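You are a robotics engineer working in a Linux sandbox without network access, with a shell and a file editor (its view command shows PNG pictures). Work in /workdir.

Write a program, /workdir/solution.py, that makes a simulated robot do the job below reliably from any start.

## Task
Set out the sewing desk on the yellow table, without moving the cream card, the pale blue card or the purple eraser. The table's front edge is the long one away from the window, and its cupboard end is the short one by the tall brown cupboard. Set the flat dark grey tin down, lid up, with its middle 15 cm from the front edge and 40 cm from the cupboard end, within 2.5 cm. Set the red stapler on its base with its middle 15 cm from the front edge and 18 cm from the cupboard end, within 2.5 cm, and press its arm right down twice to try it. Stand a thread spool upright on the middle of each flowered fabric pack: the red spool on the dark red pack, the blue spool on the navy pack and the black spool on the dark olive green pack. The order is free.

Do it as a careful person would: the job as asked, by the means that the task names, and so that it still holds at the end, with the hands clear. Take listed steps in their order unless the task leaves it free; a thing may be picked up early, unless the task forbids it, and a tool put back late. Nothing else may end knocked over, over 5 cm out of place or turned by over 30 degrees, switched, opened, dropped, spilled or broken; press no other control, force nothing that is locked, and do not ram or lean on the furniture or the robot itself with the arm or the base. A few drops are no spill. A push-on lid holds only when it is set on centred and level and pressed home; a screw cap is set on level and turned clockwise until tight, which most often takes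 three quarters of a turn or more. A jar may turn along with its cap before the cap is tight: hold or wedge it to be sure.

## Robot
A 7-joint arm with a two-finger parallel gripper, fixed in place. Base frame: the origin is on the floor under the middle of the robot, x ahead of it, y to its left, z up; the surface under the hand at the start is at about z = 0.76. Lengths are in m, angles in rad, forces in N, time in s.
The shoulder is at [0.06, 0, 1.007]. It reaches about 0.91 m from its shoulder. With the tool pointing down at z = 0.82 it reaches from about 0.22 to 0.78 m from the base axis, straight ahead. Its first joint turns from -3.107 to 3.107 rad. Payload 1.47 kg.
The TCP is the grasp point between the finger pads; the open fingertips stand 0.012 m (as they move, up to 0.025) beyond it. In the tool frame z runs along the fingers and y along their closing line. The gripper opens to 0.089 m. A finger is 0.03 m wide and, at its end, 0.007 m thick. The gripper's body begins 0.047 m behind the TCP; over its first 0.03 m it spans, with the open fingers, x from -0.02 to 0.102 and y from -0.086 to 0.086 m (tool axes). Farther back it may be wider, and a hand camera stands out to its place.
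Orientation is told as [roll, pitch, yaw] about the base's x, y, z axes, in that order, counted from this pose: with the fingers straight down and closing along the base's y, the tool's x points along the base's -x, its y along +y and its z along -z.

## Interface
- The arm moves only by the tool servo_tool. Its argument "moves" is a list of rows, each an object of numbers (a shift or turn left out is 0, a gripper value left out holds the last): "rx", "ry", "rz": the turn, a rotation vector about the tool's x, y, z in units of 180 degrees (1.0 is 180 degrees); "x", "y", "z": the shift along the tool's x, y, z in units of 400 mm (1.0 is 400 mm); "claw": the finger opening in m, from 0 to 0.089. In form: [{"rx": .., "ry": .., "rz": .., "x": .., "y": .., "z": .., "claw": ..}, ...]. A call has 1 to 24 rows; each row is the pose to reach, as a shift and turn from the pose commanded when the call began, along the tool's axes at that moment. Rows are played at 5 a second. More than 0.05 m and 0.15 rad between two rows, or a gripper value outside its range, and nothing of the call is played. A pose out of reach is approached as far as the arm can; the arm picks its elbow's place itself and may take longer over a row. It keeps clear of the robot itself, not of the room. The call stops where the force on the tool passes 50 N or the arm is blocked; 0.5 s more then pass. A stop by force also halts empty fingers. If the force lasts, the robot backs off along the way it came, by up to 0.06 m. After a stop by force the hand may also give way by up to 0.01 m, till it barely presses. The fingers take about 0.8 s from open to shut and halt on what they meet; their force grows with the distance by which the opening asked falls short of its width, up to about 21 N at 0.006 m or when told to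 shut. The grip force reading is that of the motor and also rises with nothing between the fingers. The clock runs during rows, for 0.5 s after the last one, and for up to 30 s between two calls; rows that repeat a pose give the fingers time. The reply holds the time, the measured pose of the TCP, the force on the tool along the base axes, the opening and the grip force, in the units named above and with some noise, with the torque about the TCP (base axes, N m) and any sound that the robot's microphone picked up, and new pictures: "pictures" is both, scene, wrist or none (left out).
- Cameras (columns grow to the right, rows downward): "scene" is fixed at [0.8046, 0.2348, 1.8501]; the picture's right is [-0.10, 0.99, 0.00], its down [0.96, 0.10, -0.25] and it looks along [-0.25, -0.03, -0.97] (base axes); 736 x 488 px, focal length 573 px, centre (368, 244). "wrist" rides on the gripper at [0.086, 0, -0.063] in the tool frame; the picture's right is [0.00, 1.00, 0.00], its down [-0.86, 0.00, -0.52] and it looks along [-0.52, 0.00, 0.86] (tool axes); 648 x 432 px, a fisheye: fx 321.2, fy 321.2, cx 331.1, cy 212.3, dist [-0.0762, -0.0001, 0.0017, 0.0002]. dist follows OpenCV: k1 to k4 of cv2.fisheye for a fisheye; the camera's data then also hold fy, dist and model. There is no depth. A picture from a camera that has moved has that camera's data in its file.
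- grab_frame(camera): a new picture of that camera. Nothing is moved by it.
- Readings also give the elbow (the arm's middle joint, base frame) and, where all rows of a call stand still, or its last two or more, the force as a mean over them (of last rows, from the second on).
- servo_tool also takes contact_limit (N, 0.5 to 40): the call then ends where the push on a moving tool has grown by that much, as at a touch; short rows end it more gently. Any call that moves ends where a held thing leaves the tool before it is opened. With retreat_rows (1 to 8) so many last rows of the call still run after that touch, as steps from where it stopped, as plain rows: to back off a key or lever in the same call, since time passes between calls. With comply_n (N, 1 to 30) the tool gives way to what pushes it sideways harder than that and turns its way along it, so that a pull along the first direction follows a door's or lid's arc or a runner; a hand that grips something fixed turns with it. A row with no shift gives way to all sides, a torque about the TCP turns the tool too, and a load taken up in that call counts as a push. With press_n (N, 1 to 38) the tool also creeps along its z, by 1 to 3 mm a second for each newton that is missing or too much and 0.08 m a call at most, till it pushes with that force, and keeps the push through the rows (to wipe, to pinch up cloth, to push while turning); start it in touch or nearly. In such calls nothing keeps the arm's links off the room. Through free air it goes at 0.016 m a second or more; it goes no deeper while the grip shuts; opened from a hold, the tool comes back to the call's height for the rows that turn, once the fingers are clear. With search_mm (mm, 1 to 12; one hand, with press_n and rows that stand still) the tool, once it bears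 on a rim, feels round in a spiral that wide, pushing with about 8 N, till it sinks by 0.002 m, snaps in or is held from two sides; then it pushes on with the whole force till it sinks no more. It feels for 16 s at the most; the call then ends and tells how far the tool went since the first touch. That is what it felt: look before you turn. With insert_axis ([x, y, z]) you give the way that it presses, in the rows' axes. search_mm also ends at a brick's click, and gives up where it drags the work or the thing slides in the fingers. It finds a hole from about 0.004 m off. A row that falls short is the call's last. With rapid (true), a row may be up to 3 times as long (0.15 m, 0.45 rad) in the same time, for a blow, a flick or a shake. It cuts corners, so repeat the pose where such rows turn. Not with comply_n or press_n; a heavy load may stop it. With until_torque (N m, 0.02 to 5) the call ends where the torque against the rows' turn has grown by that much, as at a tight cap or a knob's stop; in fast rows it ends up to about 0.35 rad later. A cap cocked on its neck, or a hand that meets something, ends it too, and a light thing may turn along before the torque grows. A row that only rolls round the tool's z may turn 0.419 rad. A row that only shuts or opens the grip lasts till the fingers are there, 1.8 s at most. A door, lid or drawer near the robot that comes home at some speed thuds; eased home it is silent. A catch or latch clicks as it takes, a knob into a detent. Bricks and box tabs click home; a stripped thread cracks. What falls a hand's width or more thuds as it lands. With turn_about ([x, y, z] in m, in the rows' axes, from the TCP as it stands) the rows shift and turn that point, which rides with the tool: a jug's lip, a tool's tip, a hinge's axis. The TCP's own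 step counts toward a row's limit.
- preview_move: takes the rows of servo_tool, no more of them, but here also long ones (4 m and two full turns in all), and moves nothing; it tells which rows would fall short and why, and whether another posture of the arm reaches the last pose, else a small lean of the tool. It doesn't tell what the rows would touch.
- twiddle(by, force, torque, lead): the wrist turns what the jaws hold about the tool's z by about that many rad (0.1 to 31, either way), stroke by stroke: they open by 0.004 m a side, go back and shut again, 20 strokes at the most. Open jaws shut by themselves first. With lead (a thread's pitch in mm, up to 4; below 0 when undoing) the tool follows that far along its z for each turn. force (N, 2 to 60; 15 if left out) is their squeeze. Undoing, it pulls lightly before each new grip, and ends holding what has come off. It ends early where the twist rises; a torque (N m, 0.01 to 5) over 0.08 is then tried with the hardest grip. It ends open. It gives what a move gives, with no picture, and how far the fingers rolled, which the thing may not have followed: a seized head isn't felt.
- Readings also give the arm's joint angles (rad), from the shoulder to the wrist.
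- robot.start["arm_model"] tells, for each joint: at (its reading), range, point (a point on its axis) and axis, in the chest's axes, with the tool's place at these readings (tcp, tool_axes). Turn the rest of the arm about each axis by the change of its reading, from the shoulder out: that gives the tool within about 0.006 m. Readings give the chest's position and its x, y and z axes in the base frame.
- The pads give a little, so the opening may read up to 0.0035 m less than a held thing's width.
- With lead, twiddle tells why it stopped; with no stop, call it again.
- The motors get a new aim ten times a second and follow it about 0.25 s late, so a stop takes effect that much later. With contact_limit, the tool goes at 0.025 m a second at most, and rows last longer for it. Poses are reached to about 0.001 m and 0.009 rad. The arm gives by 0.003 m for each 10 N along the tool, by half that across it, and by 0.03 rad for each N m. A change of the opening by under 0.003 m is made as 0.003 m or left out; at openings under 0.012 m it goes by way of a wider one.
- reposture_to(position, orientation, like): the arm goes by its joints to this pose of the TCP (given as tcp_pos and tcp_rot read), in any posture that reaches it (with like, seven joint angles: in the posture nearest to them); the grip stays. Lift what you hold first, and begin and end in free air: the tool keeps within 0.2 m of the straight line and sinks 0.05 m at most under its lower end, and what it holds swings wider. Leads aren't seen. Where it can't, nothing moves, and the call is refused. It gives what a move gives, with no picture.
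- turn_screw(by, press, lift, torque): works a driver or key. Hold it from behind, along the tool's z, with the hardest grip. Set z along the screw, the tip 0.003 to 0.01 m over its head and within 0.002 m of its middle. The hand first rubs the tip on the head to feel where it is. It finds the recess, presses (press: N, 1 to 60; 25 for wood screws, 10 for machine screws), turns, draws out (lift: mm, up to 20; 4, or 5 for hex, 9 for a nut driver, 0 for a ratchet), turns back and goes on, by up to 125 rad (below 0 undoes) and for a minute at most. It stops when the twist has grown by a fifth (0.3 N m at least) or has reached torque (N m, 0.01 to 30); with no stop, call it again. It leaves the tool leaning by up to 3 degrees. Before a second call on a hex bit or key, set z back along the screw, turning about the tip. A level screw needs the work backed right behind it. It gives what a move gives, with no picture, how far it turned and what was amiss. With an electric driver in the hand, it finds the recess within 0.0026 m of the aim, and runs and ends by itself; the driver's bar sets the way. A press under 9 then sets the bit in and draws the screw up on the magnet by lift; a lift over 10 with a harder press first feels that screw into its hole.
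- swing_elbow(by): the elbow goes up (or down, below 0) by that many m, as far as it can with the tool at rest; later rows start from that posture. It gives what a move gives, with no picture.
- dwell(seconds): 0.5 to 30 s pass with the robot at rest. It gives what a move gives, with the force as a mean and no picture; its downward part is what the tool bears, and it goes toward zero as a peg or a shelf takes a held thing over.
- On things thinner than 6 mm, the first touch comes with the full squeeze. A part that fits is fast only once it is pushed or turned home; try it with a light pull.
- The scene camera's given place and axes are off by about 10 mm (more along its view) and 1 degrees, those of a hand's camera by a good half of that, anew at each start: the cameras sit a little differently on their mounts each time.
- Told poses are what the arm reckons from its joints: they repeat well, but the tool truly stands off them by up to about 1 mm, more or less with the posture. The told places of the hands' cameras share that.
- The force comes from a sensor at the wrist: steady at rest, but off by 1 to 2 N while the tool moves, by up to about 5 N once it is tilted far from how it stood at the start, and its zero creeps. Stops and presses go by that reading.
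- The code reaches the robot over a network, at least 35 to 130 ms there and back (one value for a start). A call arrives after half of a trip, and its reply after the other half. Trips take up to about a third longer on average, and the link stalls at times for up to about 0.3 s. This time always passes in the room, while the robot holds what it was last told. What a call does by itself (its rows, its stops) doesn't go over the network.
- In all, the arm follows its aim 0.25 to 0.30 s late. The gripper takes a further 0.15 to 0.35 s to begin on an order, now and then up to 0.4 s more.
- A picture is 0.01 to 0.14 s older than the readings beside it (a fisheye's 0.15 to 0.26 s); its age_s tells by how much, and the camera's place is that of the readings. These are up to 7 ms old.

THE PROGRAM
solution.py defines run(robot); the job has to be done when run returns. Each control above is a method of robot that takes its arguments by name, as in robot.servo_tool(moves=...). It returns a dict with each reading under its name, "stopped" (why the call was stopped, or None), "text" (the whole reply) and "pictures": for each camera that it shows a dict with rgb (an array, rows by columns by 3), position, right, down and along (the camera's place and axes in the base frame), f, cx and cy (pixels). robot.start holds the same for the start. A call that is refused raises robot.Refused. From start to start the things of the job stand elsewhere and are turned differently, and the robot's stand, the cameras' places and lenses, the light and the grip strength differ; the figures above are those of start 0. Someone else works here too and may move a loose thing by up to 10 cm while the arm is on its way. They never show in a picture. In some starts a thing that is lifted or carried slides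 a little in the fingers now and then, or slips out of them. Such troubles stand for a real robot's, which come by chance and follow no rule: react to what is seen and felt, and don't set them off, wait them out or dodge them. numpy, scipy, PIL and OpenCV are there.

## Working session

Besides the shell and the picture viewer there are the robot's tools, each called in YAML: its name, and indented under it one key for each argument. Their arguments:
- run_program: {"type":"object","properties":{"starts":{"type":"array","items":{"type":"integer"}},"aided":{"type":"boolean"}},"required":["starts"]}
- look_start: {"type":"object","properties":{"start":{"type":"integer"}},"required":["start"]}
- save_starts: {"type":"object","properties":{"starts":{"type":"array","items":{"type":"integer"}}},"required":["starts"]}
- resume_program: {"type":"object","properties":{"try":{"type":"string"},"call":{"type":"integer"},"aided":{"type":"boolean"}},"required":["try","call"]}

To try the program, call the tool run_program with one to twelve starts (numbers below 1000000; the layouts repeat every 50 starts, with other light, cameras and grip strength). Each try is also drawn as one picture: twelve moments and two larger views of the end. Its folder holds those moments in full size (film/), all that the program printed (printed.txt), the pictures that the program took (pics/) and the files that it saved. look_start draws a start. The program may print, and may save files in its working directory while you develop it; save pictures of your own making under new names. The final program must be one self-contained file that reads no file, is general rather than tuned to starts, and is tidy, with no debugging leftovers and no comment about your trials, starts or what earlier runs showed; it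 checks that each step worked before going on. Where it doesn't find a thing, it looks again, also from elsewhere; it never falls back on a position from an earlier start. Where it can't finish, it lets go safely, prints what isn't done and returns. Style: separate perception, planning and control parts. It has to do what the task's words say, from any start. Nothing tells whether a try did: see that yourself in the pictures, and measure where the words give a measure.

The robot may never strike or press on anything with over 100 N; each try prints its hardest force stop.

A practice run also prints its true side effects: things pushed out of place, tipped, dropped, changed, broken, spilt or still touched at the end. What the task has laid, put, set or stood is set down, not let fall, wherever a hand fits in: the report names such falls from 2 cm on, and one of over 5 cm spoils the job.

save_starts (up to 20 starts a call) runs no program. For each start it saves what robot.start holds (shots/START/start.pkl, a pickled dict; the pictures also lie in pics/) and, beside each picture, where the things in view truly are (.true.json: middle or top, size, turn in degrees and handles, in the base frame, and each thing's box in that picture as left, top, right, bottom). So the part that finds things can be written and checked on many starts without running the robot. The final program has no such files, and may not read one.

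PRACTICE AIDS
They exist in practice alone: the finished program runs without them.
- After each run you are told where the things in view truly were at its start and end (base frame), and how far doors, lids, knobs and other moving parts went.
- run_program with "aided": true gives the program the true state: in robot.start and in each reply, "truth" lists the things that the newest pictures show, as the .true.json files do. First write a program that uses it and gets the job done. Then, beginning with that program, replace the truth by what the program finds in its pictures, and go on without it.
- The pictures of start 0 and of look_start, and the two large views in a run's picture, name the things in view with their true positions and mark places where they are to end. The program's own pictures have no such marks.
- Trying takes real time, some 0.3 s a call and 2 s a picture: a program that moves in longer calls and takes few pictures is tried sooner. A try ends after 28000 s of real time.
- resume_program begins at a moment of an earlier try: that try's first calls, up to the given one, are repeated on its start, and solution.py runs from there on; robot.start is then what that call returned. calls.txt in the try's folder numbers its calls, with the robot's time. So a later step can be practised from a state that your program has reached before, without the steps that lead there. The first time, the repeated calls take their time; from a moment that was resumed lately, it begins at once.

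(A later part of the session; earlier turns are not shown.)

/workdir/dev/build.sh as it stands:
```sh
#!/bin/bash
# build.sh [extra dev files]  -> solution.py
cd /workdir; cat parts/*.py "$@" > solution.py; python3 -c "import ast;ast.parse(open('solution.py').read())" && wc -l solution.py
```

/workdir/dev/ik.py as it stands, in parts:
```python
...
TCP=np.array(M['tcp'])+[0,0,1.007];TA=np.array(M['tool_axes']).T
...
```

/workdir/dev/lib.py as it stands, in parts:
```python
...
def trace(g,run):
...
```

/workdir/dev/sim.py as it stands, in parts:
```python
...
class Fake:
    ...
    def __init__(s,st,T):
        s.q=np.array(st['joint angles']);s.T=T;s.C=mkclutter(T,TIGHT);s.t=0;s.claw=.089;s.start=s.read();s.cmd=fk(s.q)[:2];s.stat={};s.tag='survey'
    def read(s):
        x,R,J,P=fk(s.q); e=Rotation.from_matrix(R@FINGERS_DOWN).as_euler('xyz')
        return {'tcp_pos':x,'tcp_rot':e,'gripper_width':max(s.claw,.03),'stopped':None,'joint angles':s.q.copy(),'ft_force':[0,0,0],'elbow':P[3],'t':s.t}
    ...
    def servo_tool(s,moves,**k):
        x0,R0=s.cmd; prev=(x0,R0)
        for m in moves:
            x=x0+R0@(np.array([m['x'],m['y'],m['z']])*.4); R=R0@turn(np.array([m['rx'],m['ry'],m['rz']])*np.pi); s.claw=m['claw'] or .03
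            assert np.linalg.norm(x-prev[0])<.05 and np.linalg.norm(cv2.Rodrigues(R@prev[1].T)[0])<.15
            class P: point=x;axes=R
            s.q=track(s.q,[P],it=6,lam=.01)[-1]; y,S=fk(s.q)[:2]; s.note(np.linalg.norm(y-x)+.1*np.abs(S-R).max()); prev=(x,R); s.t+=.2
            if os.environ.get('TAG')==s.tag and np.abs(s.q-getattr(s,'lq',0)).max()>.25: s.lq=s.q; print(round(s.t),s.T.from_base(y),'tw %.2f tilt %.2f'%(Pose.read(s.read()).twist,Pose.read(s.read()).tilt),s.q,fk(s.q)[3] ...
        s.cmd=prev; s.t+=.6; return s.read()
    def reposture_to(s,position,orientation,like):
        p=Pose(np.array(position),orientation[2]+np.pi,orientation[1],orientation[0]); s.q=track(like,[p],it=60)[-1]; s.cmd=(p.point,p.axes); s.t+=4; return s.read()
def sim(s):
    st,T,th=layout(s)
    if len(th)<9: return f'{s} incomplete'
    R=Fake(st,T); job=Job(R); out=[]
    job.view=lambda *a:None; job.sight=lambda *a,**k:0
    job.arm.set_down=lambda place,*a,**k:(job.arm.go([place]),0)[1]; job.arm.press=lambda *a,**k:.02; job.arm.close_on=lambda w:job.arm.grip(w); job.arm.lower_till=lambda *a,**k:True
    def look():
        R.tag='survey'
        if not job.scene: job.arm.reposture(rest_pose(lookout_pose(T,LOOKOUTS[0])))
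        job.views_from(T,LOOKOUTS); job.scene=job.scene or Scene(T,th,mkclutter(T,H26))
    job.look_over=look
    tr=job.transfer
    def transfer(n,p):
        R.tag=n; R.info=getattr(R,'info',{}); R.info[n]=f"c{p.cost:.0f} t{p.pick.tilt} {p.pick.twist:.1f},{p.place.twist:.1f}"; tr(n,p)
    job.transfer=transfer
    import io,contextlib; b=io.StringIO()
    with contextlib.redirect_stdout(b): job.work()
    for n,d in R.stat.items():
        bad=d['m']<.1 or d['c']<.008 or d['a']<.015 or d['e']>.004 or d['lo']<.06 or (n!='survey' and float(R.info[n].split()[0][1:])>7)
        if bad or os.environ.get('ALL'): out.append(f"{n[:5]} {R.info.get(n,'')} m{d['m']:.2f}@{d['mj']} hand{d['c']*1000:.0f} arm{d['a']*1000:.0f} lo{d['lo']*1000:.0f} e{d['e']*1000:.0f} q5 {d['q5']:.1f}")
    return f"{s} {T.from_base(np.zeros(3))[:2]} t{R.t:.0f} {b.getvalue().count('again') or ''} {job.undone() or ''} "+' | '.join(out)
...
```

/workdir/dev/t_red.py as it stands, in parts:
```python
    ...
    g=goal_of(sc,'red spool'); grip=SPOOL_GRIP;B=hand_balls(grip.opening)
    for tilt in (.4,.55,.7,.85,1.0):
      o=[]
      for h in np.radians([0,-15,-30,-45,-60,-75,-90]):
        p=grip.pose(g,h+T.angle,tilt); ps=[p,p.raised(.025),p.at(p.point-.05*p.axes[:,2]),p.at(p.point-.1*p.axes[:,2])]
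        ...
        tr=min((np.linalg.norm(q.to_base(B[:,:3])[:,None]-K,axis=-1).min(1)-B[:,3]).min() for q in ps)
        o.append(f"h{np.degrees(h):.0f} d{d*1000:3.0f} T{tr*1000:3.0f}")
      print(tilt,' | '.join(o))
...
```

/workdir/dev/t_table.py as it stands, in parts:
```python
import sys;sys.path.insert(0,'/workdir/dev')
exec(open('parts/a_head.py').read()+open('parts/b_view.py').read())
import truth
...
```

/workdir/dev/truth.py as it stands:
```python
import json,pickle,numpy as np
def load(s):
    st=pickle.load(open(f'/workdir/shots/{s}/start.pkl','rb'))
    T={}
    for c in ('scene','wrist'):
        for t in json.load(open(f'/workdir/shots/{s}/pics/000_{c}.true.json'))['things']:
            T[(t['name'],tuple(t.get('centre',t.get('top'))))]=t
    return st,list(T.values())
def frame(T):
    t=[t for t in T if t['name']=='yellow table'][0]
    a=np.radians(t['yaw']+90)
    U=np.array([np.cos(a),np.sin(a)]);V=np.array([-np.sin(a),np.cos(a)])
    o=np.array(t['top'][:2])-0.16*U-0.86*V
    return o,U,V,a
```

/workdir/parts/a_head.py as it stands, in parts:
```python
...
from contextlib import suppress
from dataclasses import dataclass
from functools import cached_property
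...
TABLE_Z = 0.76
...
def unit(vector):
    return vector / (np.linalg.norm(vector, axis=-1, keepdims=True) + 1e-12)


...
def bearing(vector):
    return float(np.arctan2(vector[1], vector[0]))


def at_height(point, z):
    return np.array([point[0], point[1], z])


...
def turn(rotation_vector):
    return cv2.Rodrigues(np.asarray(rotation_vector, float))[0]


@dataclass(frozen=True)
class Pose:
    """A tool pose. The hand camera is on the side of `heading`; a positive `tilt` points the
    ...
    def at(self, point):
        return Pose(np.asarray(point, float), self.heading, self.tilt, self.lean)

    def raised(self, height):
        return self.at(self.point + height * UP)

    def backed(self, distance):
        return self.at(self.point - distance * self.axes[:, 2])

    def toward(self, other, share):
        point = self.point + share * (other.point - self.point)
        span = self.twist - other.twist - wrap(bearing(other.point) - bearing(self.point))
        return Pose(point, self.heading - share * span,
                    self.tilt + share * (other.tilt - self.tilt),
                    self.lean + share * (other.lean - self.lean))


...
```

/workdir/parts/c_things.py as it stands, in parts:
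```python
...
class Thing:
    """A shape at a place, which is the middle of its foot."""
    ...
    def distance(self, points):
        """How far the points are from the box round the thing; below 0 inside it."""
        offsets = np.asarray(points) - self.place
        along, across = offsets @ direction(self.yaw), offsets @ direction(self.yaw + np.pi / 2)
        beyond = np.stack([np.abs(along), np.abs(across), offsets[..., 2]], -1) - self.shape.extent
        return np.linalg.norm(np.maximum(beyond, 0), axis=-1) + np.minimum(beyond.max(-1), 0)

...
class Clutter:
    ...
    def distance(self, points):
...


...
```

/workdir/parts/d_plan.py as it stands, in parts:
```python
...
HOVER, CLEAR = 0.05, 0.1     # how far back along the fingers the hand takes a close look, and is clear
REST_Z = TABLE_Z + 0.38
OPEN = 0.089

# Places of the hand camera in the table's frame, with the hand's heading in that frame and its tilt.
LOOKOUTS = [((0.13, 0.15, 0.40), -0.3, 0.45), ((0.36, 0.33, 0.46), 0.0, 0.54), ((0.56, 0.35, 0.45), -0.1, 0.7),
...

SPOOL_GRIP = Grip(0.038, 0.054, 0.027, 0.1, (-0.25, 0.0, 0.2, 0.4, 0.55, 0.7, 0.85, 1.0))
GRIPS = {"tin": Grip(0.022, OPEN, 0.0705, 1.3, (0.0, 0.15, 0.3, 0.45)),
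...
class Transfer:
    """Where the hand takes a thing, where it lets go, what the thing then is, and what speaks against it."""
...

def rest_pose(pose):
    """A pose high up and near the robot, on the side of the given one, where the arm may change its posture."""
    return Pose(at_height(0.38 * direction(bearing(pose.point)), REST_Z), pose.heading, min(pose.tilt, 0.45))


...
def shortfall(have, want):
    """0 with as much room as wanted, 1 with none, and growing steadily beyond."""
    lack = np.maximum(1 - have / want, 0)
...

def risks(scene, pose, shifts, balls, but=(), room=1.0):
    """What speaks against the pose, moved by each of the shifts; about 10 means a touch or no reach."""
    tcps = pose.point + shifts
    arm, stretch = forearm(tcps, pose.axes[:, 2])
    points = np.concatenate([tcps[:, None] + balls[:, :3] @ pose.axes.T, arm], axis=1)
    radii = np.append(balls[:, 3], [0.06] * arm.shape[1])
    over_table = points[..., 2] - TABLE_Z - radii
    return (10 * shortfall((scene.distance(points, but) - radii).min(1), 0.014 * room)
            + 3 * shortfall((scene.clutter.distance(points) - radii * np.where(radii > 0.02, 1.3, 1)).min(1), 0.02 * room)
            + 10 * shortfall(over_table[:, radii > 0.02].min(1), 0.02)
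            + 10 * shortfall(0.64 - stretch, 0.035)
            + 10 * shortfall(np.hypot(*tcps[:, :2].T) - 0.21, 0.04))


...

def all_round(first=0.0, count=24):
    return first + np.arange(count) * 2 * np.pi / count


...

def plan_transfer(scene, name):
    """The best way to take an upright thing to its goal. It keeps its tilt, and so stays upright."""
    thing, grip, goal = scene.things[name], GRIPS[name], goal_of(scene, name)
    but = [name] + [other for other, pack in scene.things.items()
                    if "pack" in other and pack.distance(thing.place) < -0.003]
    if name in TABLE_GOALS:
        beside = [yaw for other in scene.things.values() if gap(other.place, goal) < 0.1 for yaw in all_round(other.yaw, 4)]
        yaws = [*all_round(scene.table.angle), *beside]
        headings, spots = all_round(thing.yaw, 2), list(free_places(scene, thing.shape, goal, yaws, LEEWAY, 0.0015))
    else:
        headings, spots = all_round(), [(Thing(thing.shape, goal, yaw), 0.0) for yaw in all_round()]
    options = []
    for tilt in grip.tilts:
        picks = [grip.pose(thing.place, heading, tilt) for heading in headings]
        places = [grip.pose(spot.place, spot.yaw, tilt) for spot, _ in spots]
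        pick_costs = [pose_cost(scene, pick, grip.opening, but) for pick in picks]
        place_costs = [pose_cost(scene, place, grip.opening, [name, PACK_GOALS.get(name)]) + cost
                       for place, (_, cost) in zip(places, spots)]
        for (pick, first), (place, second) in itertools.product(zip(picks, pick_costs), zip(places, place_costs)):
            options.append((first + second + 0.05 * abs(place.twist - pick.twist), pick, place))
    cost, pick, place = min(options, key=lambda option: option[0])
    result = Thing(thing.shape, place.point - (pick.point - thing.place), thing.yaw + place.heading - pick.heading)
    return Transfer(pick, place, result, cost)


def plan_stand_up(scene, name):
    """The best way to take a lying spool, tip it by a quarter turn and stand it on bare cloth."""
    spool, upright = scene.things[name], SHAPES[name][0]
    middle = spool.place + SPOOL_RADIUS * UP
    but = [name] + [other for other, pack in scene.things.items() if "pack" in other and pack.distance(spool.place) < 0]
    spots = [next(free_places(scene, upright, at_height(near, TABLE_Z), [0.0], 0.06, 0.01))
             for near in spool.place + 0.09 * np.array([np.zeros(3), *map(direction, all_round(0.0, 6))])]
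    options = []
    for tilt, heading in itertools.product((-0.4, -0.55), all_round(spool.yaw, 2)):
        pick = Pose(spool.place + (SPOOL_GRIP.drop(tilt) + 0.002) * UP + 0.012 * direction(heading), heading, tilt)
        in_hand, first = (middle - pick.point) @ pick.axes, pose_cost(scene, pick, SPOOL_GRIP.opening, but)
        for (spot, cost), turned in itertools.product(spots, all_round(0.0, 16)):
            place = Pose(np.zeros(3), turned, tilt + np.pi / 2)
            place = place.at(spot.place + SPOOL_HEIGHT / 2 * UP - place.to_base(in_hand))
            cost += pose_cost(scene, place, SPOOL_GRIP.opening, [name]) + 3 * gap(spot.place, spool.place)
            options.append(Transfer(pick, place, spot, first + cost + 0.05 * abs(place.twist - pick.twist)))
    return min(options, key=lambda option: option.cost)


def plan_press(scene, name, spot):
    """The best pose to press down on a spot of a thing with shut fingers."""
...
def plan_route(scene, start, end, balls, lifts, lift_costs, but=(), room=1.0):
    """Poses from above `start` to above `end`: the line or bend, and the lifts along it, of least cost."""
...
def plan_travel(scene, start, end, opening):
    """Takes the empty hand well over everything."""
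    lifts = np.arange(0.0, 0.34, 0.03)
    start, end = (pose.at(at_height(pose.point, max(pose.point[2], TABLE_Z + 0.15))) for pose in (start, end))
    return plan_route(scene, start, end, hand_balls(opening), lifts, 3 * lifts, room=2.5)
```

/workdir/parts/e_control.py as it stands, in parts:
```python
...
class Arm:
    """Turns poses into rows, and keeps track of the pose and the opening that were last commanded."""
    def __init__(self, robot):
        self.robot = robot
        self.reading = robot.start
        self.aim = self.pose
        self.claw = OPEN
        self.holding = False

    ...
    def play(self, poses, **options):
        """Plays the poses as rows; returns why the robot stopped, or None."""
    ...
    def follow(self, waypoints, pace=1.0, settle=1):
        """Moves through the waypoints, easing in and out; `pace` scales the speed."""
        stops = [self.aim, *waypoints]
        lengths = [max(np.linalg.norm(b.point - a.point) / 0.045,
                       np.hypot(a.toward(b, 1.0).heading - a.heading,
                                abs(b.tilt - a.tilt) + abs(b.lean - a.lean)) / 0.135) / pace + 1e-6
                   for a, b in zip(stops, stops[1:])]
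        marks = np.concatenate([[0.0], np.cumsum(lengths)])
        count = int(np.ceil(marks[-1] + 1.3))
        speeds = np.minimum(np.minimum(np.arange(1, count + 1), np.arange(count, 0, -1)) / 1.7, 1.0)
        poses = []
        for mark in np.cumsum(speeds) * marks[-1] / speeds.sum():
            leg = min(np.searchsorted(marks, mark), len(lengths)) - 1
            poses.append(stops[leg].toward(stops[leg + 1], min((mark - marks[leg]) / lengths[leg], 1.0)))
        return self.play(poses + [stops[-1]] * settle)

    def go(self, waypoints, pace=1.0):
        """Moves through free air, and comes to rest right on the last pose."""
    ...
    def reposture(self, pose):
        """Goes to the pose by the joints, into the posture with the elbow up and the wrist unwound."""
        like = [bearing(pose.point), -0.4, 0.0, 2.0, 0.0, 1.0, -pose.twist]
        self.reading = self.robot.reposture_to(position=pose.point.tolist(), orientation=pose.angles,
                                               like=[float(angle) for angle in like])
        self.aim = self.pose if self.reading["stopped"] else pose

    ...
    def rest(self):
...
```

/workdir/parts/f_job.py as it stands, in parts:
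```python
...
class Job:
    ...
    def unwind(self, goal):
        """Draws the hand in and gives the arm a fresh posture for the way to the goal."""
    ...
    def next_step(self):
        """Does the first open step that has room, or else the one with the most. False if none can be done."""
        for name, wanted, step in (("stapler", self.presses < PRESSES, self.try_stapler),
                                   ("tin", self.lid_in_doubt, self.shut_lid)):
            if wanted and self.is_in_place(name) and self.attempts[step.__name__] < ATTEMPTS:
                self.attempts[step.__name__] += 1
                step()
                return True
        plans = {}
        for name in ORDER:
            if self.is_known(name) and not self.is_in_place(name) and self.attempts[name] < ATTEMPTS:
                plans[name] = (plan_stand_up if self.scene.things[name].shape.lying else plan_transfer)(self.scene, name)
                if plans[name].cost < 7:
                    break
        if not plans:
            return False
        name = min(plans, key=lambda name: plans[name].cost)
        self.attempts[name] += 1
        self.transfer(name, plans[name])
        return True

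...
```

```bash
cd /workdir; sed -i 's/fk(s.q)\[3\]\[3\])$/fk(s.q)[3][3],flush=True,file=sys.stderr)/' dev/sim.py; export OMP_NUM_THREADS=1 OPENBLAS_NUM_THREADS=1; TAG="red spool" python3 dev/sim.py "[0]" 2>&1| head -36
```

```text
28 [0.14 0.49 0.32] tw -1.54 tilt 0.10 [-1.01 -0.76  1.    1.97  0.53  1.59  1.07] [0.   0.18 1.24]
29 [0.07 0.47 0.38] tw -1.54 tilt 0.10 [-0.86 -0.86  0.74  1.97  0.47  1.78  1.02] [-0.04  0.17  1.23]
34 [0.1  0.3  0.36] tw 0.38 tilt 0.49 [-0.09 -0.86 -0.13  2.45  0.12  1.11 -0.49] [-0.13  0.01  1.24]
34 [0.13 0.28 0.29] tw 0.40 tilt 0.61 [-0.05 -0.84 -0.21  2.69  0.18  0.75 -0.6 ] [-0.12 -0.    1.24]
35 [0.16 0.27 0.22] tw 0.41 tilt 0.73 [ 0.12 -0.7  -0.4   2.85  0.31  0.32 -0.8 ] [-0.09 -0.04  1.26]
35 [0.17 0.27 0.19] tw 0.42 tilt 0.79 [ 0.38 -0.62 -0.65  2.88  0.42  0.09 -0.98] [-0.05 -0.08  1.27]
35 [0.19 0.26 0.15] tw 0.43 tilt 0.85 [ 0.8  -0.64 -1.08  2.88  0.46 -0.17 -1.15] [-0.01 -0.14  1.26]
35 [0.19 0.26 0.11] tw 0.43 tilt 0.85 [ 1.07 -0.71 -1.38  2.89  0.41 -0.34 -1.22] [ 0.02 -0.18  1.24]
36 [0.21 0.27 0.09] tw 0.41 tilt 0.85 [ 1.34 -0.77 -1.63  2.83  0.37 -0.47 -1.25] [ 0.06 -0.21  1.21]
39 [0.24 0.27 0.06] tw 0.39 tilt 0.85 [ 1.59 -0.86 -1.83  2.72  0.36 -0.56 -1.28] [ 0.12 -0.23  1.19]
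44 [0.28 0.29 0.08] tw 0.21 tilt 0.85 [ 1.85 -0.77 -1.84  2.59  0.55 -0.67 -1.15] [ 0.17 -0.19  1.21]
45 [0.31 0.31 0.08] tw 0.02 tilt 0.85 [ 2.11 -0.78 -1.93  2.47  0.72 -0.83 -1.07] [ 0.22 -0.16  1.2 ]
45 [0.34 0.33 0.08] tw -0.23 tilt 0.85 [ 2.43 -0.84 -2.04  2.23  0.95 -1.   -1.04] [ 0.27 -0.12  1.19]
46 [0.37 0.36 0.09] tw -0.47 tilt 0.85 [ 2.71 -0.95 -2.13  1.9   1.14 -1.15 -1.07] [ 0.31 -0.07  1.15]
47 [0.4  0.38 0.08] tw -0.65 tilt 0.85 [ 2.9  -1.07 -2.19  1.58  1.25 -1.25 -1.13] [ 0.33 -0.02  1.12]
47 [0.42 0.39 0.08] tw -0.77 tilt 0.85 [ 3.04 -1.16 -2.23  1.29  1.31 -1.31 -1.21] [0.34 0.01 1.09]
48 [0.44 0.37 0.09] tw -0.84 tilt 0.85 [ 3.05 -1.45 -1.85  0.92  0.99 -1.5  -1.44] [0.36 0.02 1.03]
48 [0.44 0.34 0.09] tw -0.87 tilt 0.85 [ 3.05 -1.56 -1.59  0.81  0.74 -1.58 -1.55] [0.36 0.03 1.01]
49 [0.43 0.24 0.08] tw -0.92 tilt 0.83 [ 3.05 -1.56 -1.59  0.51  0.76 -1.51 -1.64] [0.36 0.03 1.01]
86 [0.14 0.49 0.32] tw -1.54 tilt 0.10 [-1.01 -0.76  1.    1.97  0.53  1.59  1.07] [0.   0.18 1.24]
87 [0.07 0.47 0.38] tw -1.54 tilt 0.10 [-0.86 -0.86  0.74  1.97  0.47  1.79  1.02] [-0.04  0.17  1.23]
92 [0.1  0.3  0.36] tw 0.38 tilt 0.49 [-0.09 -0.86 -0.13  2.45  0.12  1.11 -0.49] [-0.13  0.01  1.24]
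92 [0.13 0.28 0.29] tw 0.40 tilt 0.61 [-0.05 -0.84 -0.21  2.69  0.18  0.75 -0.6 ] [-0.12 -0.    1.24]
92 [0.16 0.27 0.22] tw 0.41 tilt 0.73 [ 0.12 -0.7  -0.4   2.85  0.31  0.32 -0.8 ] [-0.09 -0.04  1.26]
93 [0.17 0.27 0.19] tw 0.42 tilt 0.79 [ 0.38 -0.62 -0.65  2.88  0.42  0.09 -0.98] [-0.05 -0.08  1.27]
93 [0.19 0.26 0.15] tw 0.43 tilt 0.85 [ 0.8  -0.64 -1.08  2.88  0.46 -0.17 -1.15] [-0.01 -0.14  1.26]
93 [0.19 0.26 0.11] tw 0.43 tilt 0.85 [ 1.07 -0.71 -1.38  2.89  0.41 -0.34 -1.22] [ 0.02 -0.18  1.24]
93 [0.21 0.27 0.09] tw 0.41 tilt 0.85 [ 1.34 -0.77 -1.63  2.83  0.37 -0.47 -1.25] [ 0.06 -0.21  1.21]
96 [0.24 0.27 0.06] tw 0.39 tilt 0.85 [ 1.59 -0.86 -1.83  2.72  0.36 -0.56 -1.28] [ 0.12 -0.23  1.19]
102 [0.28 0.29 0.08] tw 0.21 tilt 0.85 [ 1.85 -0.77 -1.84  2.59  0.55 -0.67 -1.15] [ 0.17 -0.19  1.21]
102 [0.31 0.31 0.08] tw 0.02 tilt 0.85 [ 2.11 -0.78 -1.93  2.47  0.72 -0.83 -1.07] [ 0.22 -0.16  1.2 ]
103 [0.34 0.33 0.08] tw -0.23 tilt 0.85 [ 2.43 -0.84 -2.04  2.23  0.95 -1.   -1.04] [ 0.27 -0.12  1.19]
104 [0.37 0.36 0.09] tw -0.47 tilt 0.85 [ 2.71 -0.95 -2.13  1.9   1.14 -1.15 -1.07] [ 0.31 -0.07  1.15]
104 [0.4  0.38 0.08] tw -0.65 tilt 0.85 [ 2.9  -1.07 -2.19  1.58  1.25 -1.25 -1.13] [ 0.33 -0.02  1.12]
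105 [0.42 0.39 0.08] tw -0.77 tilt 0.85 [ 3.04 -1.16 -2.23  1.29  1.31 -1.31 -1.21] [0.34 0.01 1.09]
105 [0.44 0.37 0.09] tw -0.84 tilt 0.85 [ 3.05 -1.45 -1.85  0.92  0.99 -1.5  -1.44] [0.36 0.02 1.03]
```

```bash
cd /workdir; python3 - <<'E'
p='parts/d_plan.py'; s=open(p).read()
s=s.replace("options.append((first + second + 0.05 * abs(place.twist - pick.twist), pick, place))","options.append((first + second + (0.05 + 4 * tilt ** 4) * abs(place.twist - pick.twist), pick, place))")
open(p,'w').write(s)
E
export OMP_NUM_THREADS=1 OPENBLAS_NUM_THREADS=1; time python3 dev/sim.py "range(0,50)"
```

```text
0 [-0.29  0.34] t206   
1 [-0.24  0.34] t212   
2 [-0.19  0.34] t206   tin c1 t0.3 1.4,0.3 m0.02@4 hand52 arm142 lo183 e0 q5 0.6 | black c1 t0.55 0.0,0.1 m0.10@4 hand53 arm116 lo149 e0 q5 0.1
3 [-0.29  0.34] t208   
4 [-0.24  0.34] t208   red s c5 t0.85 0.3,-0.7 m0.05@4 hand23 arm104 lo117 e0 q5 1.4 | stapl c0 t0.0 -1.5,0.7 m0.00@6 hand63 arm80 lo221 e0 q5 2.3
5 [-0.24  0.29] t206   tin c12 t0.45 1.4,1.0 m0.34@4 hand46 arm158 lo189 e0 q5 1.1
6 [-0.29  0.34] t211   red s c5 t1.0 -0.0,-0.5 m0.25@4 hand20 arm120 lo52 e0 q5 1.4 | stapl c0 t0.0 1.6,0.6 m0.04@5 hand63 arm80 lo169 e0 q5 3.0 | black c9 t1.0 0.1,0.1 m0.68@2 hand29 arm102 lo48 e0 q5 0.1
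7 [-0.24  0.39] t202   
8 [-0.29  0.49] t463 5 ['placing the red spool'] surve  m0.00@1 hand21 arm141 lo235 e256 q5 2.1 | red s c4 t0.85 0.3,-0.6 m0.00@1 hand-5 arm133 lo115 e206 q5 0.9
9 [-0.24  0.29] t209   
10 [-0.19  0.29] t209   red s c5 t0.7 0.0,-0.8 m0.00@4 hand18 arm110 lo122 e6 q5 1.3
11 [-0.24  0.34] t207   red s c4 t0.85 0.1,-0.7 m0.00@1 hand23 arm126 lo95 e7 q5 1.5 | stapl c0 t0.0 -1.4,0.7 m0.01@5 hand63 arm80 lo220 e0 q5 3.0
12 [-0.24  0.39] t202   
13 [-0.24  0.29] t200   red s c4 t0.85 -0.2,-0.8 m0.02@4 hand23 arm126 lo100 e0 q5 0.7
14 [-0.24  0.34] t207   red s c4 t0.85 -0.0,-0.7 m0.00@4 hand23 arm126 lo92 e0 q5 1.6 | stapl c0 t0.0 1.5,0.7 m0.03@5 hand63 arm80 lo220 e0 q5 3.0
15 [-0.24  0.29] t204   
16 [-0.19  0.49] t206   red s c3 t0.85 0.1,-0.5 m0.00@4 hand23 arm126 lo113 e0 q5 1.2 | stapl c0 t0.0 -1.4,0.2 m0.00@6 hand67 arm80 lo218 e0 q5 2.2
17 [-0.29  0.34] t200   
18 [-0.24  0.39] t202   
19 [-0.29  0.34] t463 5 ['placing the red spool'] surve  m0.00@7 hand40 arm154 lo191 e198 q5 2.2 | red s c3 t0.85 -0.6,-0.7 m0.00@7 hand9 arm133 lo141 e93 q5 1.8
20 [-0.24  0.39] t209   
21 [-0.19  0.59] t201   stapl c1 t0.2 -0.7,0.1 m0.00@6 hand67 arm128 lo196 e0 q5 2.2
22 [-0.19  0.29] t207   red s c4 t0.85 -0.1,-0.8 m0.00@4 hand23 arm100 lo141 e8 q5 2.6
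23 [-0.24  0.34] t207   red s c4 t0.85 0.1,-0.7 m0.00@1 hand23 arm126 lo95 e7 q5 1.5 | stapl c0 t0.0 -1.4,0.7 m0.01@5 hand63 arm80 lo220 e0 q5 3.0
24 [-0.29  0.34] t204   tin c13 t0.45 1.5,1.2 m0.54@4 hand56 arm162 lo189 e0 q5 1.0
25 [-0.29  0.34] t275 1  surve  m0.01@5 hand71 arm180 lo238 e7 q5 3.0 | red s c2 t0.85 -1.0,-1.0 m0.15@4 hand16 arm118 lo92 e47 q5 1.7
26 [-0.24  0.29] t202   red s c3 t0.85 -0.3,-0.8 m0.02@4 hand23 arm126 lo117 e0 q5 0.7
27 [-0.29  0.29] t214   
28 [-0.29  0.29] t210   
29 [-0.24  0.39] t207   
30 [-0.19  0.59] t199   stapl c0 t0.2 -0.7,-0.2 m0.00@6 hand53 arm123 lo209 e0 q5 2.2
31 [-0.24  0.29] t209   red s c5 t0.7 0.5,-0.8 m0.00@1 hand18 arm73 lo167 e0 q5 1.6 | stapl c0 t0.0 -1.5,0.5 m0.00@1 hand55 arm80 lo229 e49 q5 2.3
32 [-0.24  0.39] t208   red s c4 t0.85 0.2,-0.7 m0.02@4 hand23 arm126 lo100 e0 q5 1.5 | stapl c0 t0.0 1.6,0.8 m0.00@5 hand63 arm80 lo220 e0 q5 3.0
33 [-0.24  0.34] t207   red s c4 t0.85 0.1,-0.7 m0.00@1 hand23 arm126 lo95 e7 q5 1.5 | stapl c0 t0.0 1.6,0.6 m0.01@5 hand63 arm82 lo220 e0 q5 3.0
34 [-0.24  0.29] t202   
35 [-0.24  0.29] t206   
36 [-0.24  0.34] t204   red s c4 t0.85 0.1,-0.7 m0.00@4 hand23 arm121 lo102 e0 q5 1.4 | stapl c0 t0.0 -1.4,0.7 m0.04@6 hand63 arm80 lo220 e0 q5 2.3
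37 [-0.24  0.34] t206   red s c4 t0.85 -0.1,-0.7 m0.00@4 hand23 arm126 lo96 e0 q5 0.6
38 [-0.24  0.29] t206   red s c3 t0.85 -0.3,-0.8 m0.04@4 hand23 arm126 lo98 e0 q5 0.6
39 [-0.24  0.29] t210   red s c3 t0.85 -0.0,-0.8 m0.00@4 hand23 arm126 lo93 e5 q5 0.7
40 [-0.29  0.29] t468 5 ['placing the red spool'] surve  m0.00@6 hand2 arm161 lo224 e264 q5 3.1 | red s c3 t0.85 -0.1,-0.8 m0.15@4 hand5 arm136 lo93 e28 q5 1.6
41 [-0.29  0.39] t214   red s c4 t0.85 0.5,-0.7 m0.00@1 hand22 arm105 lo141 e7 q5 1.3 | stapl c3 t0.0 -1.3,1.7 m0.00@6 hand47 arm51 lo229 e0 q5 2.3
42 [-0.29  0.34] t204   tin c9 t0.15 1.6,0.4 m0.48@4 hand78 arm181 lo198 e0 q5 0.4
43 [-0.29  0.39] t205   
44 [-0.19  0.59] t206   
45 [-0.24  0.34] t202   red s c4 t0.85 0.1,-0.7 m0.00@1 hand23 arm126 lo95 e7 q5 1.5 | stapl c0 t0.2 -1.5,-0.4 m0.01@5 hand62 arm115 lo212 e0 q5 3.0
46 [-0.29  0.39] t200   
47 [-0.29  0.39] t205   
48 [-0.24  0.39] t206   red s c5 t0.85 0.0,-0.7 m0.00@4 hand23 arm126 lo92 e12 q5 0.5
49 [-0.24  0.29] t207   
real	5m47.931s
user	11m25.495s
sys	0m1.189s
```

```bash
cd /workdir; sed -e 's/for tilt in (.4,.55,.7,.85,1.0)/for tilt in (-.25,-.35,-.45,-.55)/; s/\[0,-15,-30,-45,-60,-75,-90\]/[60,75,90,105,120,135,150]/; s/d{d\*1000:3.0f} T/c{pose_cost(sc,p,.054,["red spool","red pack"]):4.1f} d{d*1000:3.0f} T/' dev/t_red.py > /tmp/t_red2.py; python3 /tmp/t_red2.py
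```

```text
-0.25 h60 c35.4 d-17 T 32 | h75 c20.8 d-12 T 25 | h90 c16.0 d -7 T 18 | h105 c13.6 d  2 T 10 | h120 c11.2 d -1 T  1 | h135 c12.9 d -9 T -7 | h150 c21.6 d-16 T-14
-0.35 h60 c45.4 d-19 T 41 | h75 c24.3 d-12 T 35 | h90 c15.4 d -4 T 27 | h105 c12.4 d  5 T 18 | h120 c 8.1 d  6 T  8 | h135 c11.5 d -4 T -2 | h150 c21.0 d-14 T-12
-0.45 h60 c59.3 d-24 T 51 | h75 c31.9 d-13 T 44 | h90 c15.1 d -3 T 35 | h105 c12.2 d  7 T 26 | h120 c 4.9 d 14 T 15 | h135 c 9.7 d  2 T  4 | h150 c19.7 d-10 T -8
-0.55 h60 c70.2 d-31 T 60 | h75 c37.5 d-12 T 53 | h90 c15.3 d -3 T 44 | h105 c10.7 d  9 T 34 | h120 c 2.8 d 20 T 23 | h135 c 7.7 d  9 T 11 | h150 c17.9 d -3 T -2
-0.25 h60 c43.1 d-26 T 33 | h75 c27.6 d-17 T 27 | h90 c14.7 d-11 T 19 | h105 c12.4 d -2 T 11 | h120 c10.5 d  1 T  3 | h135 c11.3 d -7 T -5 | h150 c19.3 d-14 T-12
-0.35 h60 c54.2 d-34 T 43 | h75 c34.4 d-16 T 36 | h90 c14.3 d-10 T 28 | h105 c11.3 d  2 T 19 | h120 c 6.6 d  9 T  9 | h135 c 9.7 d -2 T -1 | h150 c18.1 d-11 T-11
-0.45 h60 c67.3 d-47 T 52 | h75 c45.7 d-20 T 45 | h90 c16.0 d -7 T 37 | h105 c10.2 d  6 T 27 | h120 c 4.4 d 16 T 16 | h135 c 7.9 d  5 T  5 | h150 c16.8 d -7 T -7
-0.55 h60 c78.7 d-46 T 61 | h75 c52.1 d-25 T 54 | h90 c16.9 d -4 T 46 | h105 c 9.3 d  9 T 35 | h120 c 2.9 d 19 T 24 | h135 c 5.8 d 12 T 12 | h150 c15.2 d -1 T -1
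```

```bash
cd /workdir; python3 - <<'E'
p='parts/a_head.py'; s=open(p).read()
s=s.replace('''@dataclass(frozen=True)
class Table:''','''class Joints:
    """The arm's kinematics. The arm follows the tool with the least motion of its joints."""

    def __init__(self, start):
        model, chest = start["arm_model"], np.array(start["chest axes"], float)
        self.zero, (self.low, self.high) = np.array(model["at"]), np.array(model["range"]).T
        self.points = start["chest position"] + np.vstack([model["point"], model["tcp"]]) @ chest
        self.axes = unit(np.vstack([model["axis"], model["tool_axes"]])) @ chest

    def place(self, angles):
        """A point on each joint and the TCP; each joint's axis and the tool's three."""
        points, axes = self.points.copy(), self.axes.copy()
        for k in reversed(range(7)):
            rotation = turn(axes[k] * (angles[k] - self.zero[k])).T
            points[k + 1:] = points[k] + (points[k + 1:] - points[k]) @ rotation
            axes[k + 1:] = axes[k + 1:] @ rotation
        return points, axes

    def toward(self, angles, pose):
        """The angles after one step to the pose, and how far off the tool was before it."""
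        points, axes = self.place(angles)
        error = np.append(pose.point - points[7], cv2.Rodrigues(pose.axes @ axes[7:])[0])
        jacobian = np.hstack([np.cross(axes[:7], points[7] - points[:7]), axes[:7]])
        step = jacobian @ np.linalg.solve(jacobian.T @ jacobian + 1e-4 * np.eye(6), error)
        return angles + step * 0.25 / max(np.abs(step).max(), 0.25), np.linalg.norm(error[:3])

    def fresh(self, pose):
        """The angles for a pose near the robot, with the elbow up and the wrist unwound."""
        angles = np.array([bearing(pose.point), -0.8, 0.0, 2.3, 0.0, 1.2, -pose.twist])
        for _ in range(15):
            angles, _ = self.toward(angles, pose)
        return angles


@dataclass(frozen=True)
class Table:''')
s=s.replace('''    def toward(self, other, share):
        point =''','''    def rows_to(self, other):
        """How many rows it takes at full speed to get to the other pose."""
        swing = np.hypot(self.toward(other, 1.0).heading - self.heading,
                         abs(other.tilt - self.tilt) + abs(other.lean - self.lean))
        return max(np.linalg.norm(other.point - self.point) / 0.045, swing / 0.135)

    def toward(self, other, share):
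        point =''')
open(p,'w').write(s)

p='parts/e_control.py'; s=open(p).read()
s=s.replace('''        lengths = [max(np.linalg.norm(b.point - a.point) / 0.045,
                       np.hypot(a.toward(b, 1.0).heading - a.heading,
                                abs(b.tilt - a.tilt) + abs(b.lean - a.lean)) / 0.135) / pace + 1e-6
                   for a, b in zip(stops, stops[1:])]
''','''        lengths = [a.rows_to(b) / pace + 1e-6 for a, b in zip(stops, stops[1:])]
''')
s=s.replace('''        like = [bearing(pose.point), -0.4, 0.0, 2.0, 0.0, 1.0, -pose.twist]
        self.reading = self.robot.reposture_to(position=pose.point.tolist(), orientation=pose.angles,
                                               like=[float(angle) for angle in like])
''','''        self.reading = self.robot.reposture_to(position=pose.point.tolist(), orientation=pose.angles,
                                               like=self.joints.fresh(pose).tolist())
''')
s=s.replace("        self.robot = robot\n","        self.robot, self.joints = robot, Joints(robot.start)\n")
open(p,'w').write(s)

p='parts/d_plan.py'; s=open(p).read()
s=s.replace("from dataclasses import dataclass","from dataclasses import dataclass, replace")
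s=s.replace('''def all_round(''','''def rehearse(scene, joints, pick, place):
    """What speaks against the postures that the arm would go through from rest to rest."""
    stops = [rest_pose(pick), over(pick.backed(CLEAR)), pick.backed(CLEAR), pick, pick.raised(0.03), place.raised(0.03),
             place, place.backed(CLEAR), over(place.backed(CLEAR)), rest_pose(place)]
    path, worst_miss = [joints.fresh(stops[0])], 0.0
    for start, end in zip(stops, stops[1:]):
        for share in np.linspace(0, 1, int(1.5 * start.rows_to(end)) + 2)[1:]:
            pose = start.toward(end, share)
            angles, miss = joints.toward(joints.toward(path[-1], pose)[0], pose)
            path.append(angles)
            worst_miss = max(worst_miss, miss)
    path = np.array(path)
    arm = np.array([np.linspace(points[3], points[5], 5) for points, _ in map(joints.place, path[::3])])
    room = min(scene.distance(arm, ()).min(), scene.clutter.distance(arm).min()) - LINK_RADIUS
    return (3 * shortfall(np.minimum(path - joints.low, joints.high - path).min(), 0.2)
            + 3 * shortfall(0.5 - np.abs(np.diff(path, axis=0)).max(), 0.25)
            + 10 * shortfall(0.02 - worst_miss, 0.012) + 5 * shortfall(room, 0.03))


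def best_transfer(scene, joints, options):
    """Rehearses the promising options, but only the first of those that are much alike."""
    best, tried = None, set()
    for option in sorted(options, key=lambda option: option.cost):
        if len(tried) == 120 or best and option.cost > best.cost - 0.1:
            break
        kind = option.pick.tilt, round(option.pick.twist / 0.3), round(option.place.twist / 0.3)
        if kind not in tried:
            tried.add(kind)
            option = replace(option, cost=option.cost + rehearse(scene, joints, option.pick, option.place))
            best = option if not best or option.cost < best.cost else best
    return best


def all_round(''')
s=s.replace('''def rest_pose(pose):''','''def over(pose):
    """The pose, raised to where the hand is over all the things of the job."""
    return pose.at(at_height(pose.point, max(pose.point[2], TABLE_Z + 0.15)))


def rest_pose(pose):''')
s=s.replace('''    start, end = (pose.at(at_height(pose.point, max(pose.point[2], TABLE_Z + 0.15))) for pose in (start, end))
    return plan_route(scene, start, end,''','''    return plan_route(scene, over(start), over(end),''')
s=s.replace("[0.06] * arm.shape[1]","[LINK_RADIUS] * arm.shape[1]").replace("OPEN = 0.089\n","OPEN = 0.089\nLINK_RADIUS = 0.06\n")
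s=s.replace('''            options.append((first + second + (0.05 + 4 * tilt ** 4) * abs(place.twist - pick.twist), pick, place))
    cost, pick, place = min(options, key=lambda option: option[0])
    result = Thing(thing.shape, place.point - (pick.point - thing.place), thing.yaw + place.heading - pick.heading)
    return Transfer(pick, place, result, cost)
''','''            result = Thing(thing.shape, place.point - (pick.point - thing.place), thing.yaw + place.heading - pick.heading)
            options.append(Transfer(pick, place, result, first + second + (0.05 + tilt ** 4) * abs(place.twist - pick.twist)))
    return best_transfer(scene, joints, options)
''')
s=s.replace("    return min(options, key=lambda option: option.cost)\n\n\ndef plan_press","    return best_transfer(scene, joints, options)\n\n\ndef plan_press")
s=s.replace("def plan_transfer(scene, name)","def plan_transfer(scene, joints, name)").replace("def plan_stand_up(scene, name)","def plan_stand_up(scene, joints, name)")
s=s.replace("(-0.25, 0.0, 0.2, 0.4, 0.55, 0.7, 0.85, 1.0)","(-0.25, 0.0, 0.2, 0.4, 0.55, 0.7, 0.85, 1.0)")
open(p,'w').write(s)
p='parts/a_head.py'; s=open(p).read()
s=s.replace("from dataclasses import dataclass","from dataclasses import dataclass, replace"); open(p,'w').write(s)
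p='parts/f_job.py'; s=open(p).read()
s=s.replace("                plans[name] = (plan_stand_up if self.scene.things[name].shape.lying else plan_transfer)(self.scene, name)\n","                planner = plan_stand_up if self.scene.things[name].shape.lying else plan_transfer\n                plans[name] = planner(self.scene, self.arm.joints, name)\n"); open(p,'w').write(s)
s=open('dev/sim.py').read()
s=s.replace("s.start=s.read();","s.start=dict(st,**s.read());")
s=s.replace("""f"c{p.cost:.0f} t{p.pick.tilt}""","""f"c{p.cost:.0f} r{rehearse(job.scene,job.arm.joints,p.pick,p.place):.1f} t{p.pick.tilt}""")
s=s.replace("        R.tag=n; R.info","        R.info").replace("    job.transfer=transfer\n","    job.transfer=transfer; uw=job.unwind\n    def unwind(g): uw(g); R.tag=getattr(R,'next','survey'); R.next='survey'\n    job.unwind=unwind\n").replace("; tr(n,p)\n","; R.next=n; tr(n,p)\n").replace("        R.tag='survey'\n","")
open('dev/sim.py','w').write(s)
E
export OMP_NUM_THREADS=1 OPENBLAS_NUM_THREADS=1; time python3 dev/sim.py "[2,4,5,6,8,10,11,13,14,16,19,21,22,24,25,30,31,40,41,42,48,1]"
```

```text
2 [-0.19  0.34] t205   
4 [-0.24  0.34] t208   red s c5 r2.3 t0.85 0.3,-0.7 m0.00@6 hand23 arm104 lo116 e0 q5 2.3
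5 [-0.24  0.29] t206   tin c12 r0.0 t0.45 1.4,1.3 m0.45@4 hand46 arm157 lo189 e0 q5 0.9
6 [-0.29  0.34] t211   black c9 r0.0 t1.0 -0.2,-0.1 m0.64@2 hand30 arm96 lo93 e0 q5 2.2
8 [-0.29  0.49] t202   red s c4 r0.3 t1.0 0.1,-0.3 m0.16@4 hand20 arm127 lo48 e0 q5 1.1
10 [-0.19  0.29] t210   
11 [-0.24  0.34] t209   
13 [-0.24  0.29] t205   red s c8 r4.6 t0.85 -0.2,-0.8 m0.02@4 hand23 arm126 lo100 e0 q5 0.3
14 [-0.24  0.34] t209   red s c8 r2.7 t0.85 -0.3,-0.7 m0.02@4 hand23 arm126 lo108 e0 q5 0.2
16 [-0.19  0.49] t208   red s c4 r1.2 t0.85 0.4,-0.3 m0.07@4 hand14 arm110 lo129 e0 q5 2.3
19 [-0.29  0.34] t205   
21 [-0.19  0.59] t201   
22 [-0.19  0.29] t208   red s c8 r0.0 t0.85 -2.2,-1.1 m0.20@7 hand23 arm113 lo141 e0 q5 1.3
24 [-0.29  0.34] t202   tin c13 r0.1 t0.45 1.5,0.9 m0.41@4 hand56 arm168 lo189 e0 q5 1.2
25 [-0.29  0.34] t211   red s c9 r0.1 t0.7 -0.4,-1.0 m0.35@4 hand23 arm122 lo148 e0 q5 0.9
30 [-0.19  0.59] t201   
31 [-0.24  0.29] t206   
40 [-0.29  0.29] t209   
41 [-0.29  0.39] t210   
42 [-0.29  0.34] t205   tin c9 r0.0 t0.15 1.6,0.1 m0.47@4 hand78 arm184 lo197 e0 q5 0.4
48 [-0.24  0.39] t207   red s c6 r2.0 t0.85 0.3,-0.7 m0.04@4 hand23 arm126 lo113 e0 q5 2.3
1 [-0.24  0.34] t211   
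real	2m49.205s
user	5m23.931s
sys	0m0.665s
```

```bash
cd /workdir; python3 - <<'E'
import pickle,numpy as np
d=pickle.load(open('runs/012_start1/trace.pkl','rb'))
for i,(n,o,k,r) in enumerate(d['calls']):
    if 132<r['t']<152: print(i,o,k,round(r['t'],1),r['tcp_pos'],r['ft_force'],r.get('mean force'))
print([r['text'] for n,o,k,r in d['calls'] if 149<r['t']<150][0])
E
ls runs; cat dev/exp2.py | head -70
```

```text
54 {} 7 132.4 [0.4269, -0.1805, 0.8721] [-0.1, -0.2, -0.2] [0.08, -0.2, -0.58]
55 {'contact_limit': 2.0} 2 134.1 [0.4271, -0.1811, 0.8461] [0.0, -0.2, -0.1] None
56 {} 3 135.2 [0.427, -0.1808, 0.8449] [0.2, -0.2, -0.2] [0.05, -0.26, -0.12]
57 {} 3 136.4 [0.4273, -0.1811, 0.8429] [0.1, -0.4, 0.9] [0.18, -0.26, 0.67]
58 {} 4 137.8 [0.4273, -0.1811, 0.8429] [0.0, -0.2, 0.6] [0.16, -0.4, 0.62]
59 {} 5 139.4 [0.4271, -0.1808, 0.8513] [0.1, -0.2, -0.2] [0.01, -0.23, -0.19]
60 {'contact_limit': 14.0} 21 143.8 [0.4275, -0.1816, 0.8307] [0.3, 0.7, 4.7] None
61 {} 6 145.6 [0.4266, -0.1804, 0.8494] [-0.2, -0.3, -0.1] [-0.05, -0.34, -0.2]
62 {'contact_limit': 14.0} 21 149.5 [0.4275, -0.1811, 0.8301] [0.8, 0.3, 4.2] None
63 {} 6 151.3 [0.4267, -0.1806, 0.8498] [0.3, -0.1, -0.6] [0.22, -0.14, -0.43]
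t: 149.5
tcp_pos: [0.4275, -0.1811, 0.8301]
tcp_rot: [-0.003, -0.002, 2.868]
ft_force: [0.8, 0.3, 4.2]
wrist_torque: [0.09, 0.09, -0.01]
gripper_width: 0.0
finger_force: 21.9
joint angles: [-2.777, -0.829, 1.913, 1.916, -2.241, -1.094, 2.169]
elbow: [0.2899, 0.0352, 1.1919]
joints allow a turn about the tool's z of: [1.047, -5.585]
chest position: [-0.0001, 0.0, 1.0069]
chest axes: [[1.0, 0.0, 0.0], [0.0, 1.0, 0.0], [0.0, 0.0, 1.0]]
heard: thud
stopped in row 17: the force on the tool changed by as much as was asked; the commanded pose now lies on the row's line, as far along as the tool got
002_start1
005_start26
006_start0
007_start2
008_start50
009_start50
010_start0
010_start1
010_start10
010_start11
010_start12
010_start13
010_start14
010_start3
010_start4
010_start6
010_start7
010_start8
011_start1
012_start1
012_start26
def run(robot):
    a = Arm(robot)
    T = {t['name']: t for t in robot.start['truth']}
    tb = T['yellow table']; an = np.radians(tb['yaw']+90)
    U=np.array([np.cos(an),np.sin(an),0]);V=np.array([-np.sin(an),np.cos(an),0])
    o=np.array(tb['top'])-0.16*U-0.86*V
    W = lambda u,v,z: o+u*U+v*V+np.array([0,0,z])
    Z=np.array([0,0,1.0]); XY=np.array([1,1,0])
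    def tr(names,tag):
        r=a.snap(tag=tag)
        for t in r['truth']:
            T[t['name']]=t
            if t['name'].startswith(names): print('   ',t['name'],t['centre'],t.get('yaw'),t.get('tilt'),t.get('now'))
    def say(tag):
        r=a.last; print(tag,r['tcp_pos'],r['ft_force'],r['wrist_torque'],r['gripper_width'],r['finger_force'],r['stopped'])
    try:
        a.move(a.p*[1,1,0]+[0,0,1.12])
        p = W(0.2,0.5,0.36); az=np.arctan2(p[1],p[0])
        a.last = robot.reposture_to(position=list(p), orientation=list(rpy(tool_R(az,0.4))), like=[az,0,0,1.5,0,1.0,0])
        n='stapler'
        c=np.array(T[n]['centre']); h=np.radians(T[n]['yaw'])
        d=np.array([np.cos(h+np.pi/2),np.sin(h+np.pi/2),0])
        a.move(c*XY+Z*0.9+d*0.0,tool_R(h+np.pi/2,0)); 
        a.move(c*XY+Z*0.86+d*0.06,tool_R(h+np.pi/2,-0.55)); tr(n,'side1')
        a.move(c*XY+Z*0.9,tool_R(h,0)); tr(n,'above')
        c=np.array(T[n]['centre']); h=np.radians(T[n]['yaw'])
        a.move(c*XY+Z*0.86,tool_R(h,0),claw=0.06); 
        a.move(c*XY+Z*0.793,contact_limit=8); say('down')
        a.grip(0.0); say('grip'); tr(n,'grip')
        a.move(a.p+Z*0.03,hold=3); say('lift'); tr(n,'lift')
        g=W(0.15,0.18,0)
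        a.move(g*XY+Z*0.823,tool_R(an-np.pi/2,0),hold=3); say('carried'); tr(n,'carried')
        a.move(g*XY+Z*0.785,contact_limit=3,hold=0); say('set'); print(a.last['text'][-300:]); tr(n,'set')
        a.grip(0.06); say('open')
        a.move(a.p*XY+Z*0.86); tr(n,'left')
        hd=np.array(T['stapler arm']['handles'][0]); print(T['stapler arm'])
        a.move(hd*XY+Z*0.85,claw=0.0); a.grip(0); say('shut'); tr(n,'overhandle')
        for z in np.arange(0.846,0.80,-0.003):
            a.move(hd*XY+Z*z,hold=2); say(f'press {z:.3f}')
            if a.last['ft_force'][2]>1.5 and round(z*1000)%6==0: tr('stapler arm','press')
            if abs(a.last['ft_force'][2])>40 or a.last['stopped']: break
        tr(n,'pressed')
        a.move(hd*XY+Z*0.87); say('up'); tr(n,'after')
        n='button tin'
        c=np.array(T[n]['centre']); h=np.radians(T[n]['yaw'])
        d=np.array([np.cos(h+np.pi/2),np.sin(h+np.pi/2),0])
        a.move(c*XY+Z*0.9,tool_R(h,0),claw=0.089); tr(n,'above')
        c=np.array(T[n]['centre']); h=np.radians(T[n]['yaw'])
        e=np.array([np.cos(h),np.sin(h),0])
        a.move(c*XY+Z*0.84+e*0.09,tool_R(h,-0.45)); tr(n,'end view')
        a.move(c*XY+Z*0.84,tool_R(h,0));
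        a.move(c*XY+Z*0.785,contact_limit=8); say('down'); tr(n,'down')
        a.grip(0.0); say('grip'); tr(n,'grip')
        a.move(a.p+Z*0.015,hold=3); say('lift'); tr(n,'lift')
        a.move(a.p+Z*0.015,hold=3); say('lift'); tr(n,'lift')
        g=W(0.15,0.40,0)
        a.move(g*XY+Z*0.815,hold=3); say('carried'); tr(n,'carried')
        a.move(g*XY+Z*0.778,contact_limit=3,hold=0); say('set'); tr(n,'set')
        a.grip(0.089); say('open')
        a.move(a.p*XY+Z*0.86); tr(n,'left')
    finally:
        pickle.dump(a.log, open('log.pkl','wb'))
```

```bash
cd /workdir; sed -n 72,77p runs/012_start1/calls.txt; cat > dev/exp6.py <<'E'
def _dev(robot):
    a=Arm(robot); a.claw=0.0
    def ang():
        r=robot.grab_frame(camera='scene')
        return [t.get('now') for t in r['truth'] if t['name']=='stapler arm']
    top=a.aim
    for z in [.838,.834,.832,.830,.828,.826,.824,.822]:
        a.play([top.at(at_height(top.point,z))]*4); print(z,a.pose.point[2],a.push,ang(),a.reading['text'].split('heard')[1:], a.reading['stopped'])
        if a.push>30: break
    a.go([top],pace=.3); print(ang())
    a.go([top.at(at_height(top.point,.842))],pace=.3)
    a.play([a.aim]*16,press_n=18); print('press_n',a.pose.point[2],a.push,ang(),a.reading['text'][-300:])
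    a.aim=a.pose; a.go([top],pace=.3); print(ang(),a.pose.point)
E
dev/build.sh dev/trace.py dev/exp6.py
```

```text
72 135.2 s servo_tool
73 136.4 s servo_tool
74 137.8 s servo_tool
75 139.4 s servo_tool
76 143.8 s servo_tool
77 145.6 s servo_tool
1607 solution.py
```

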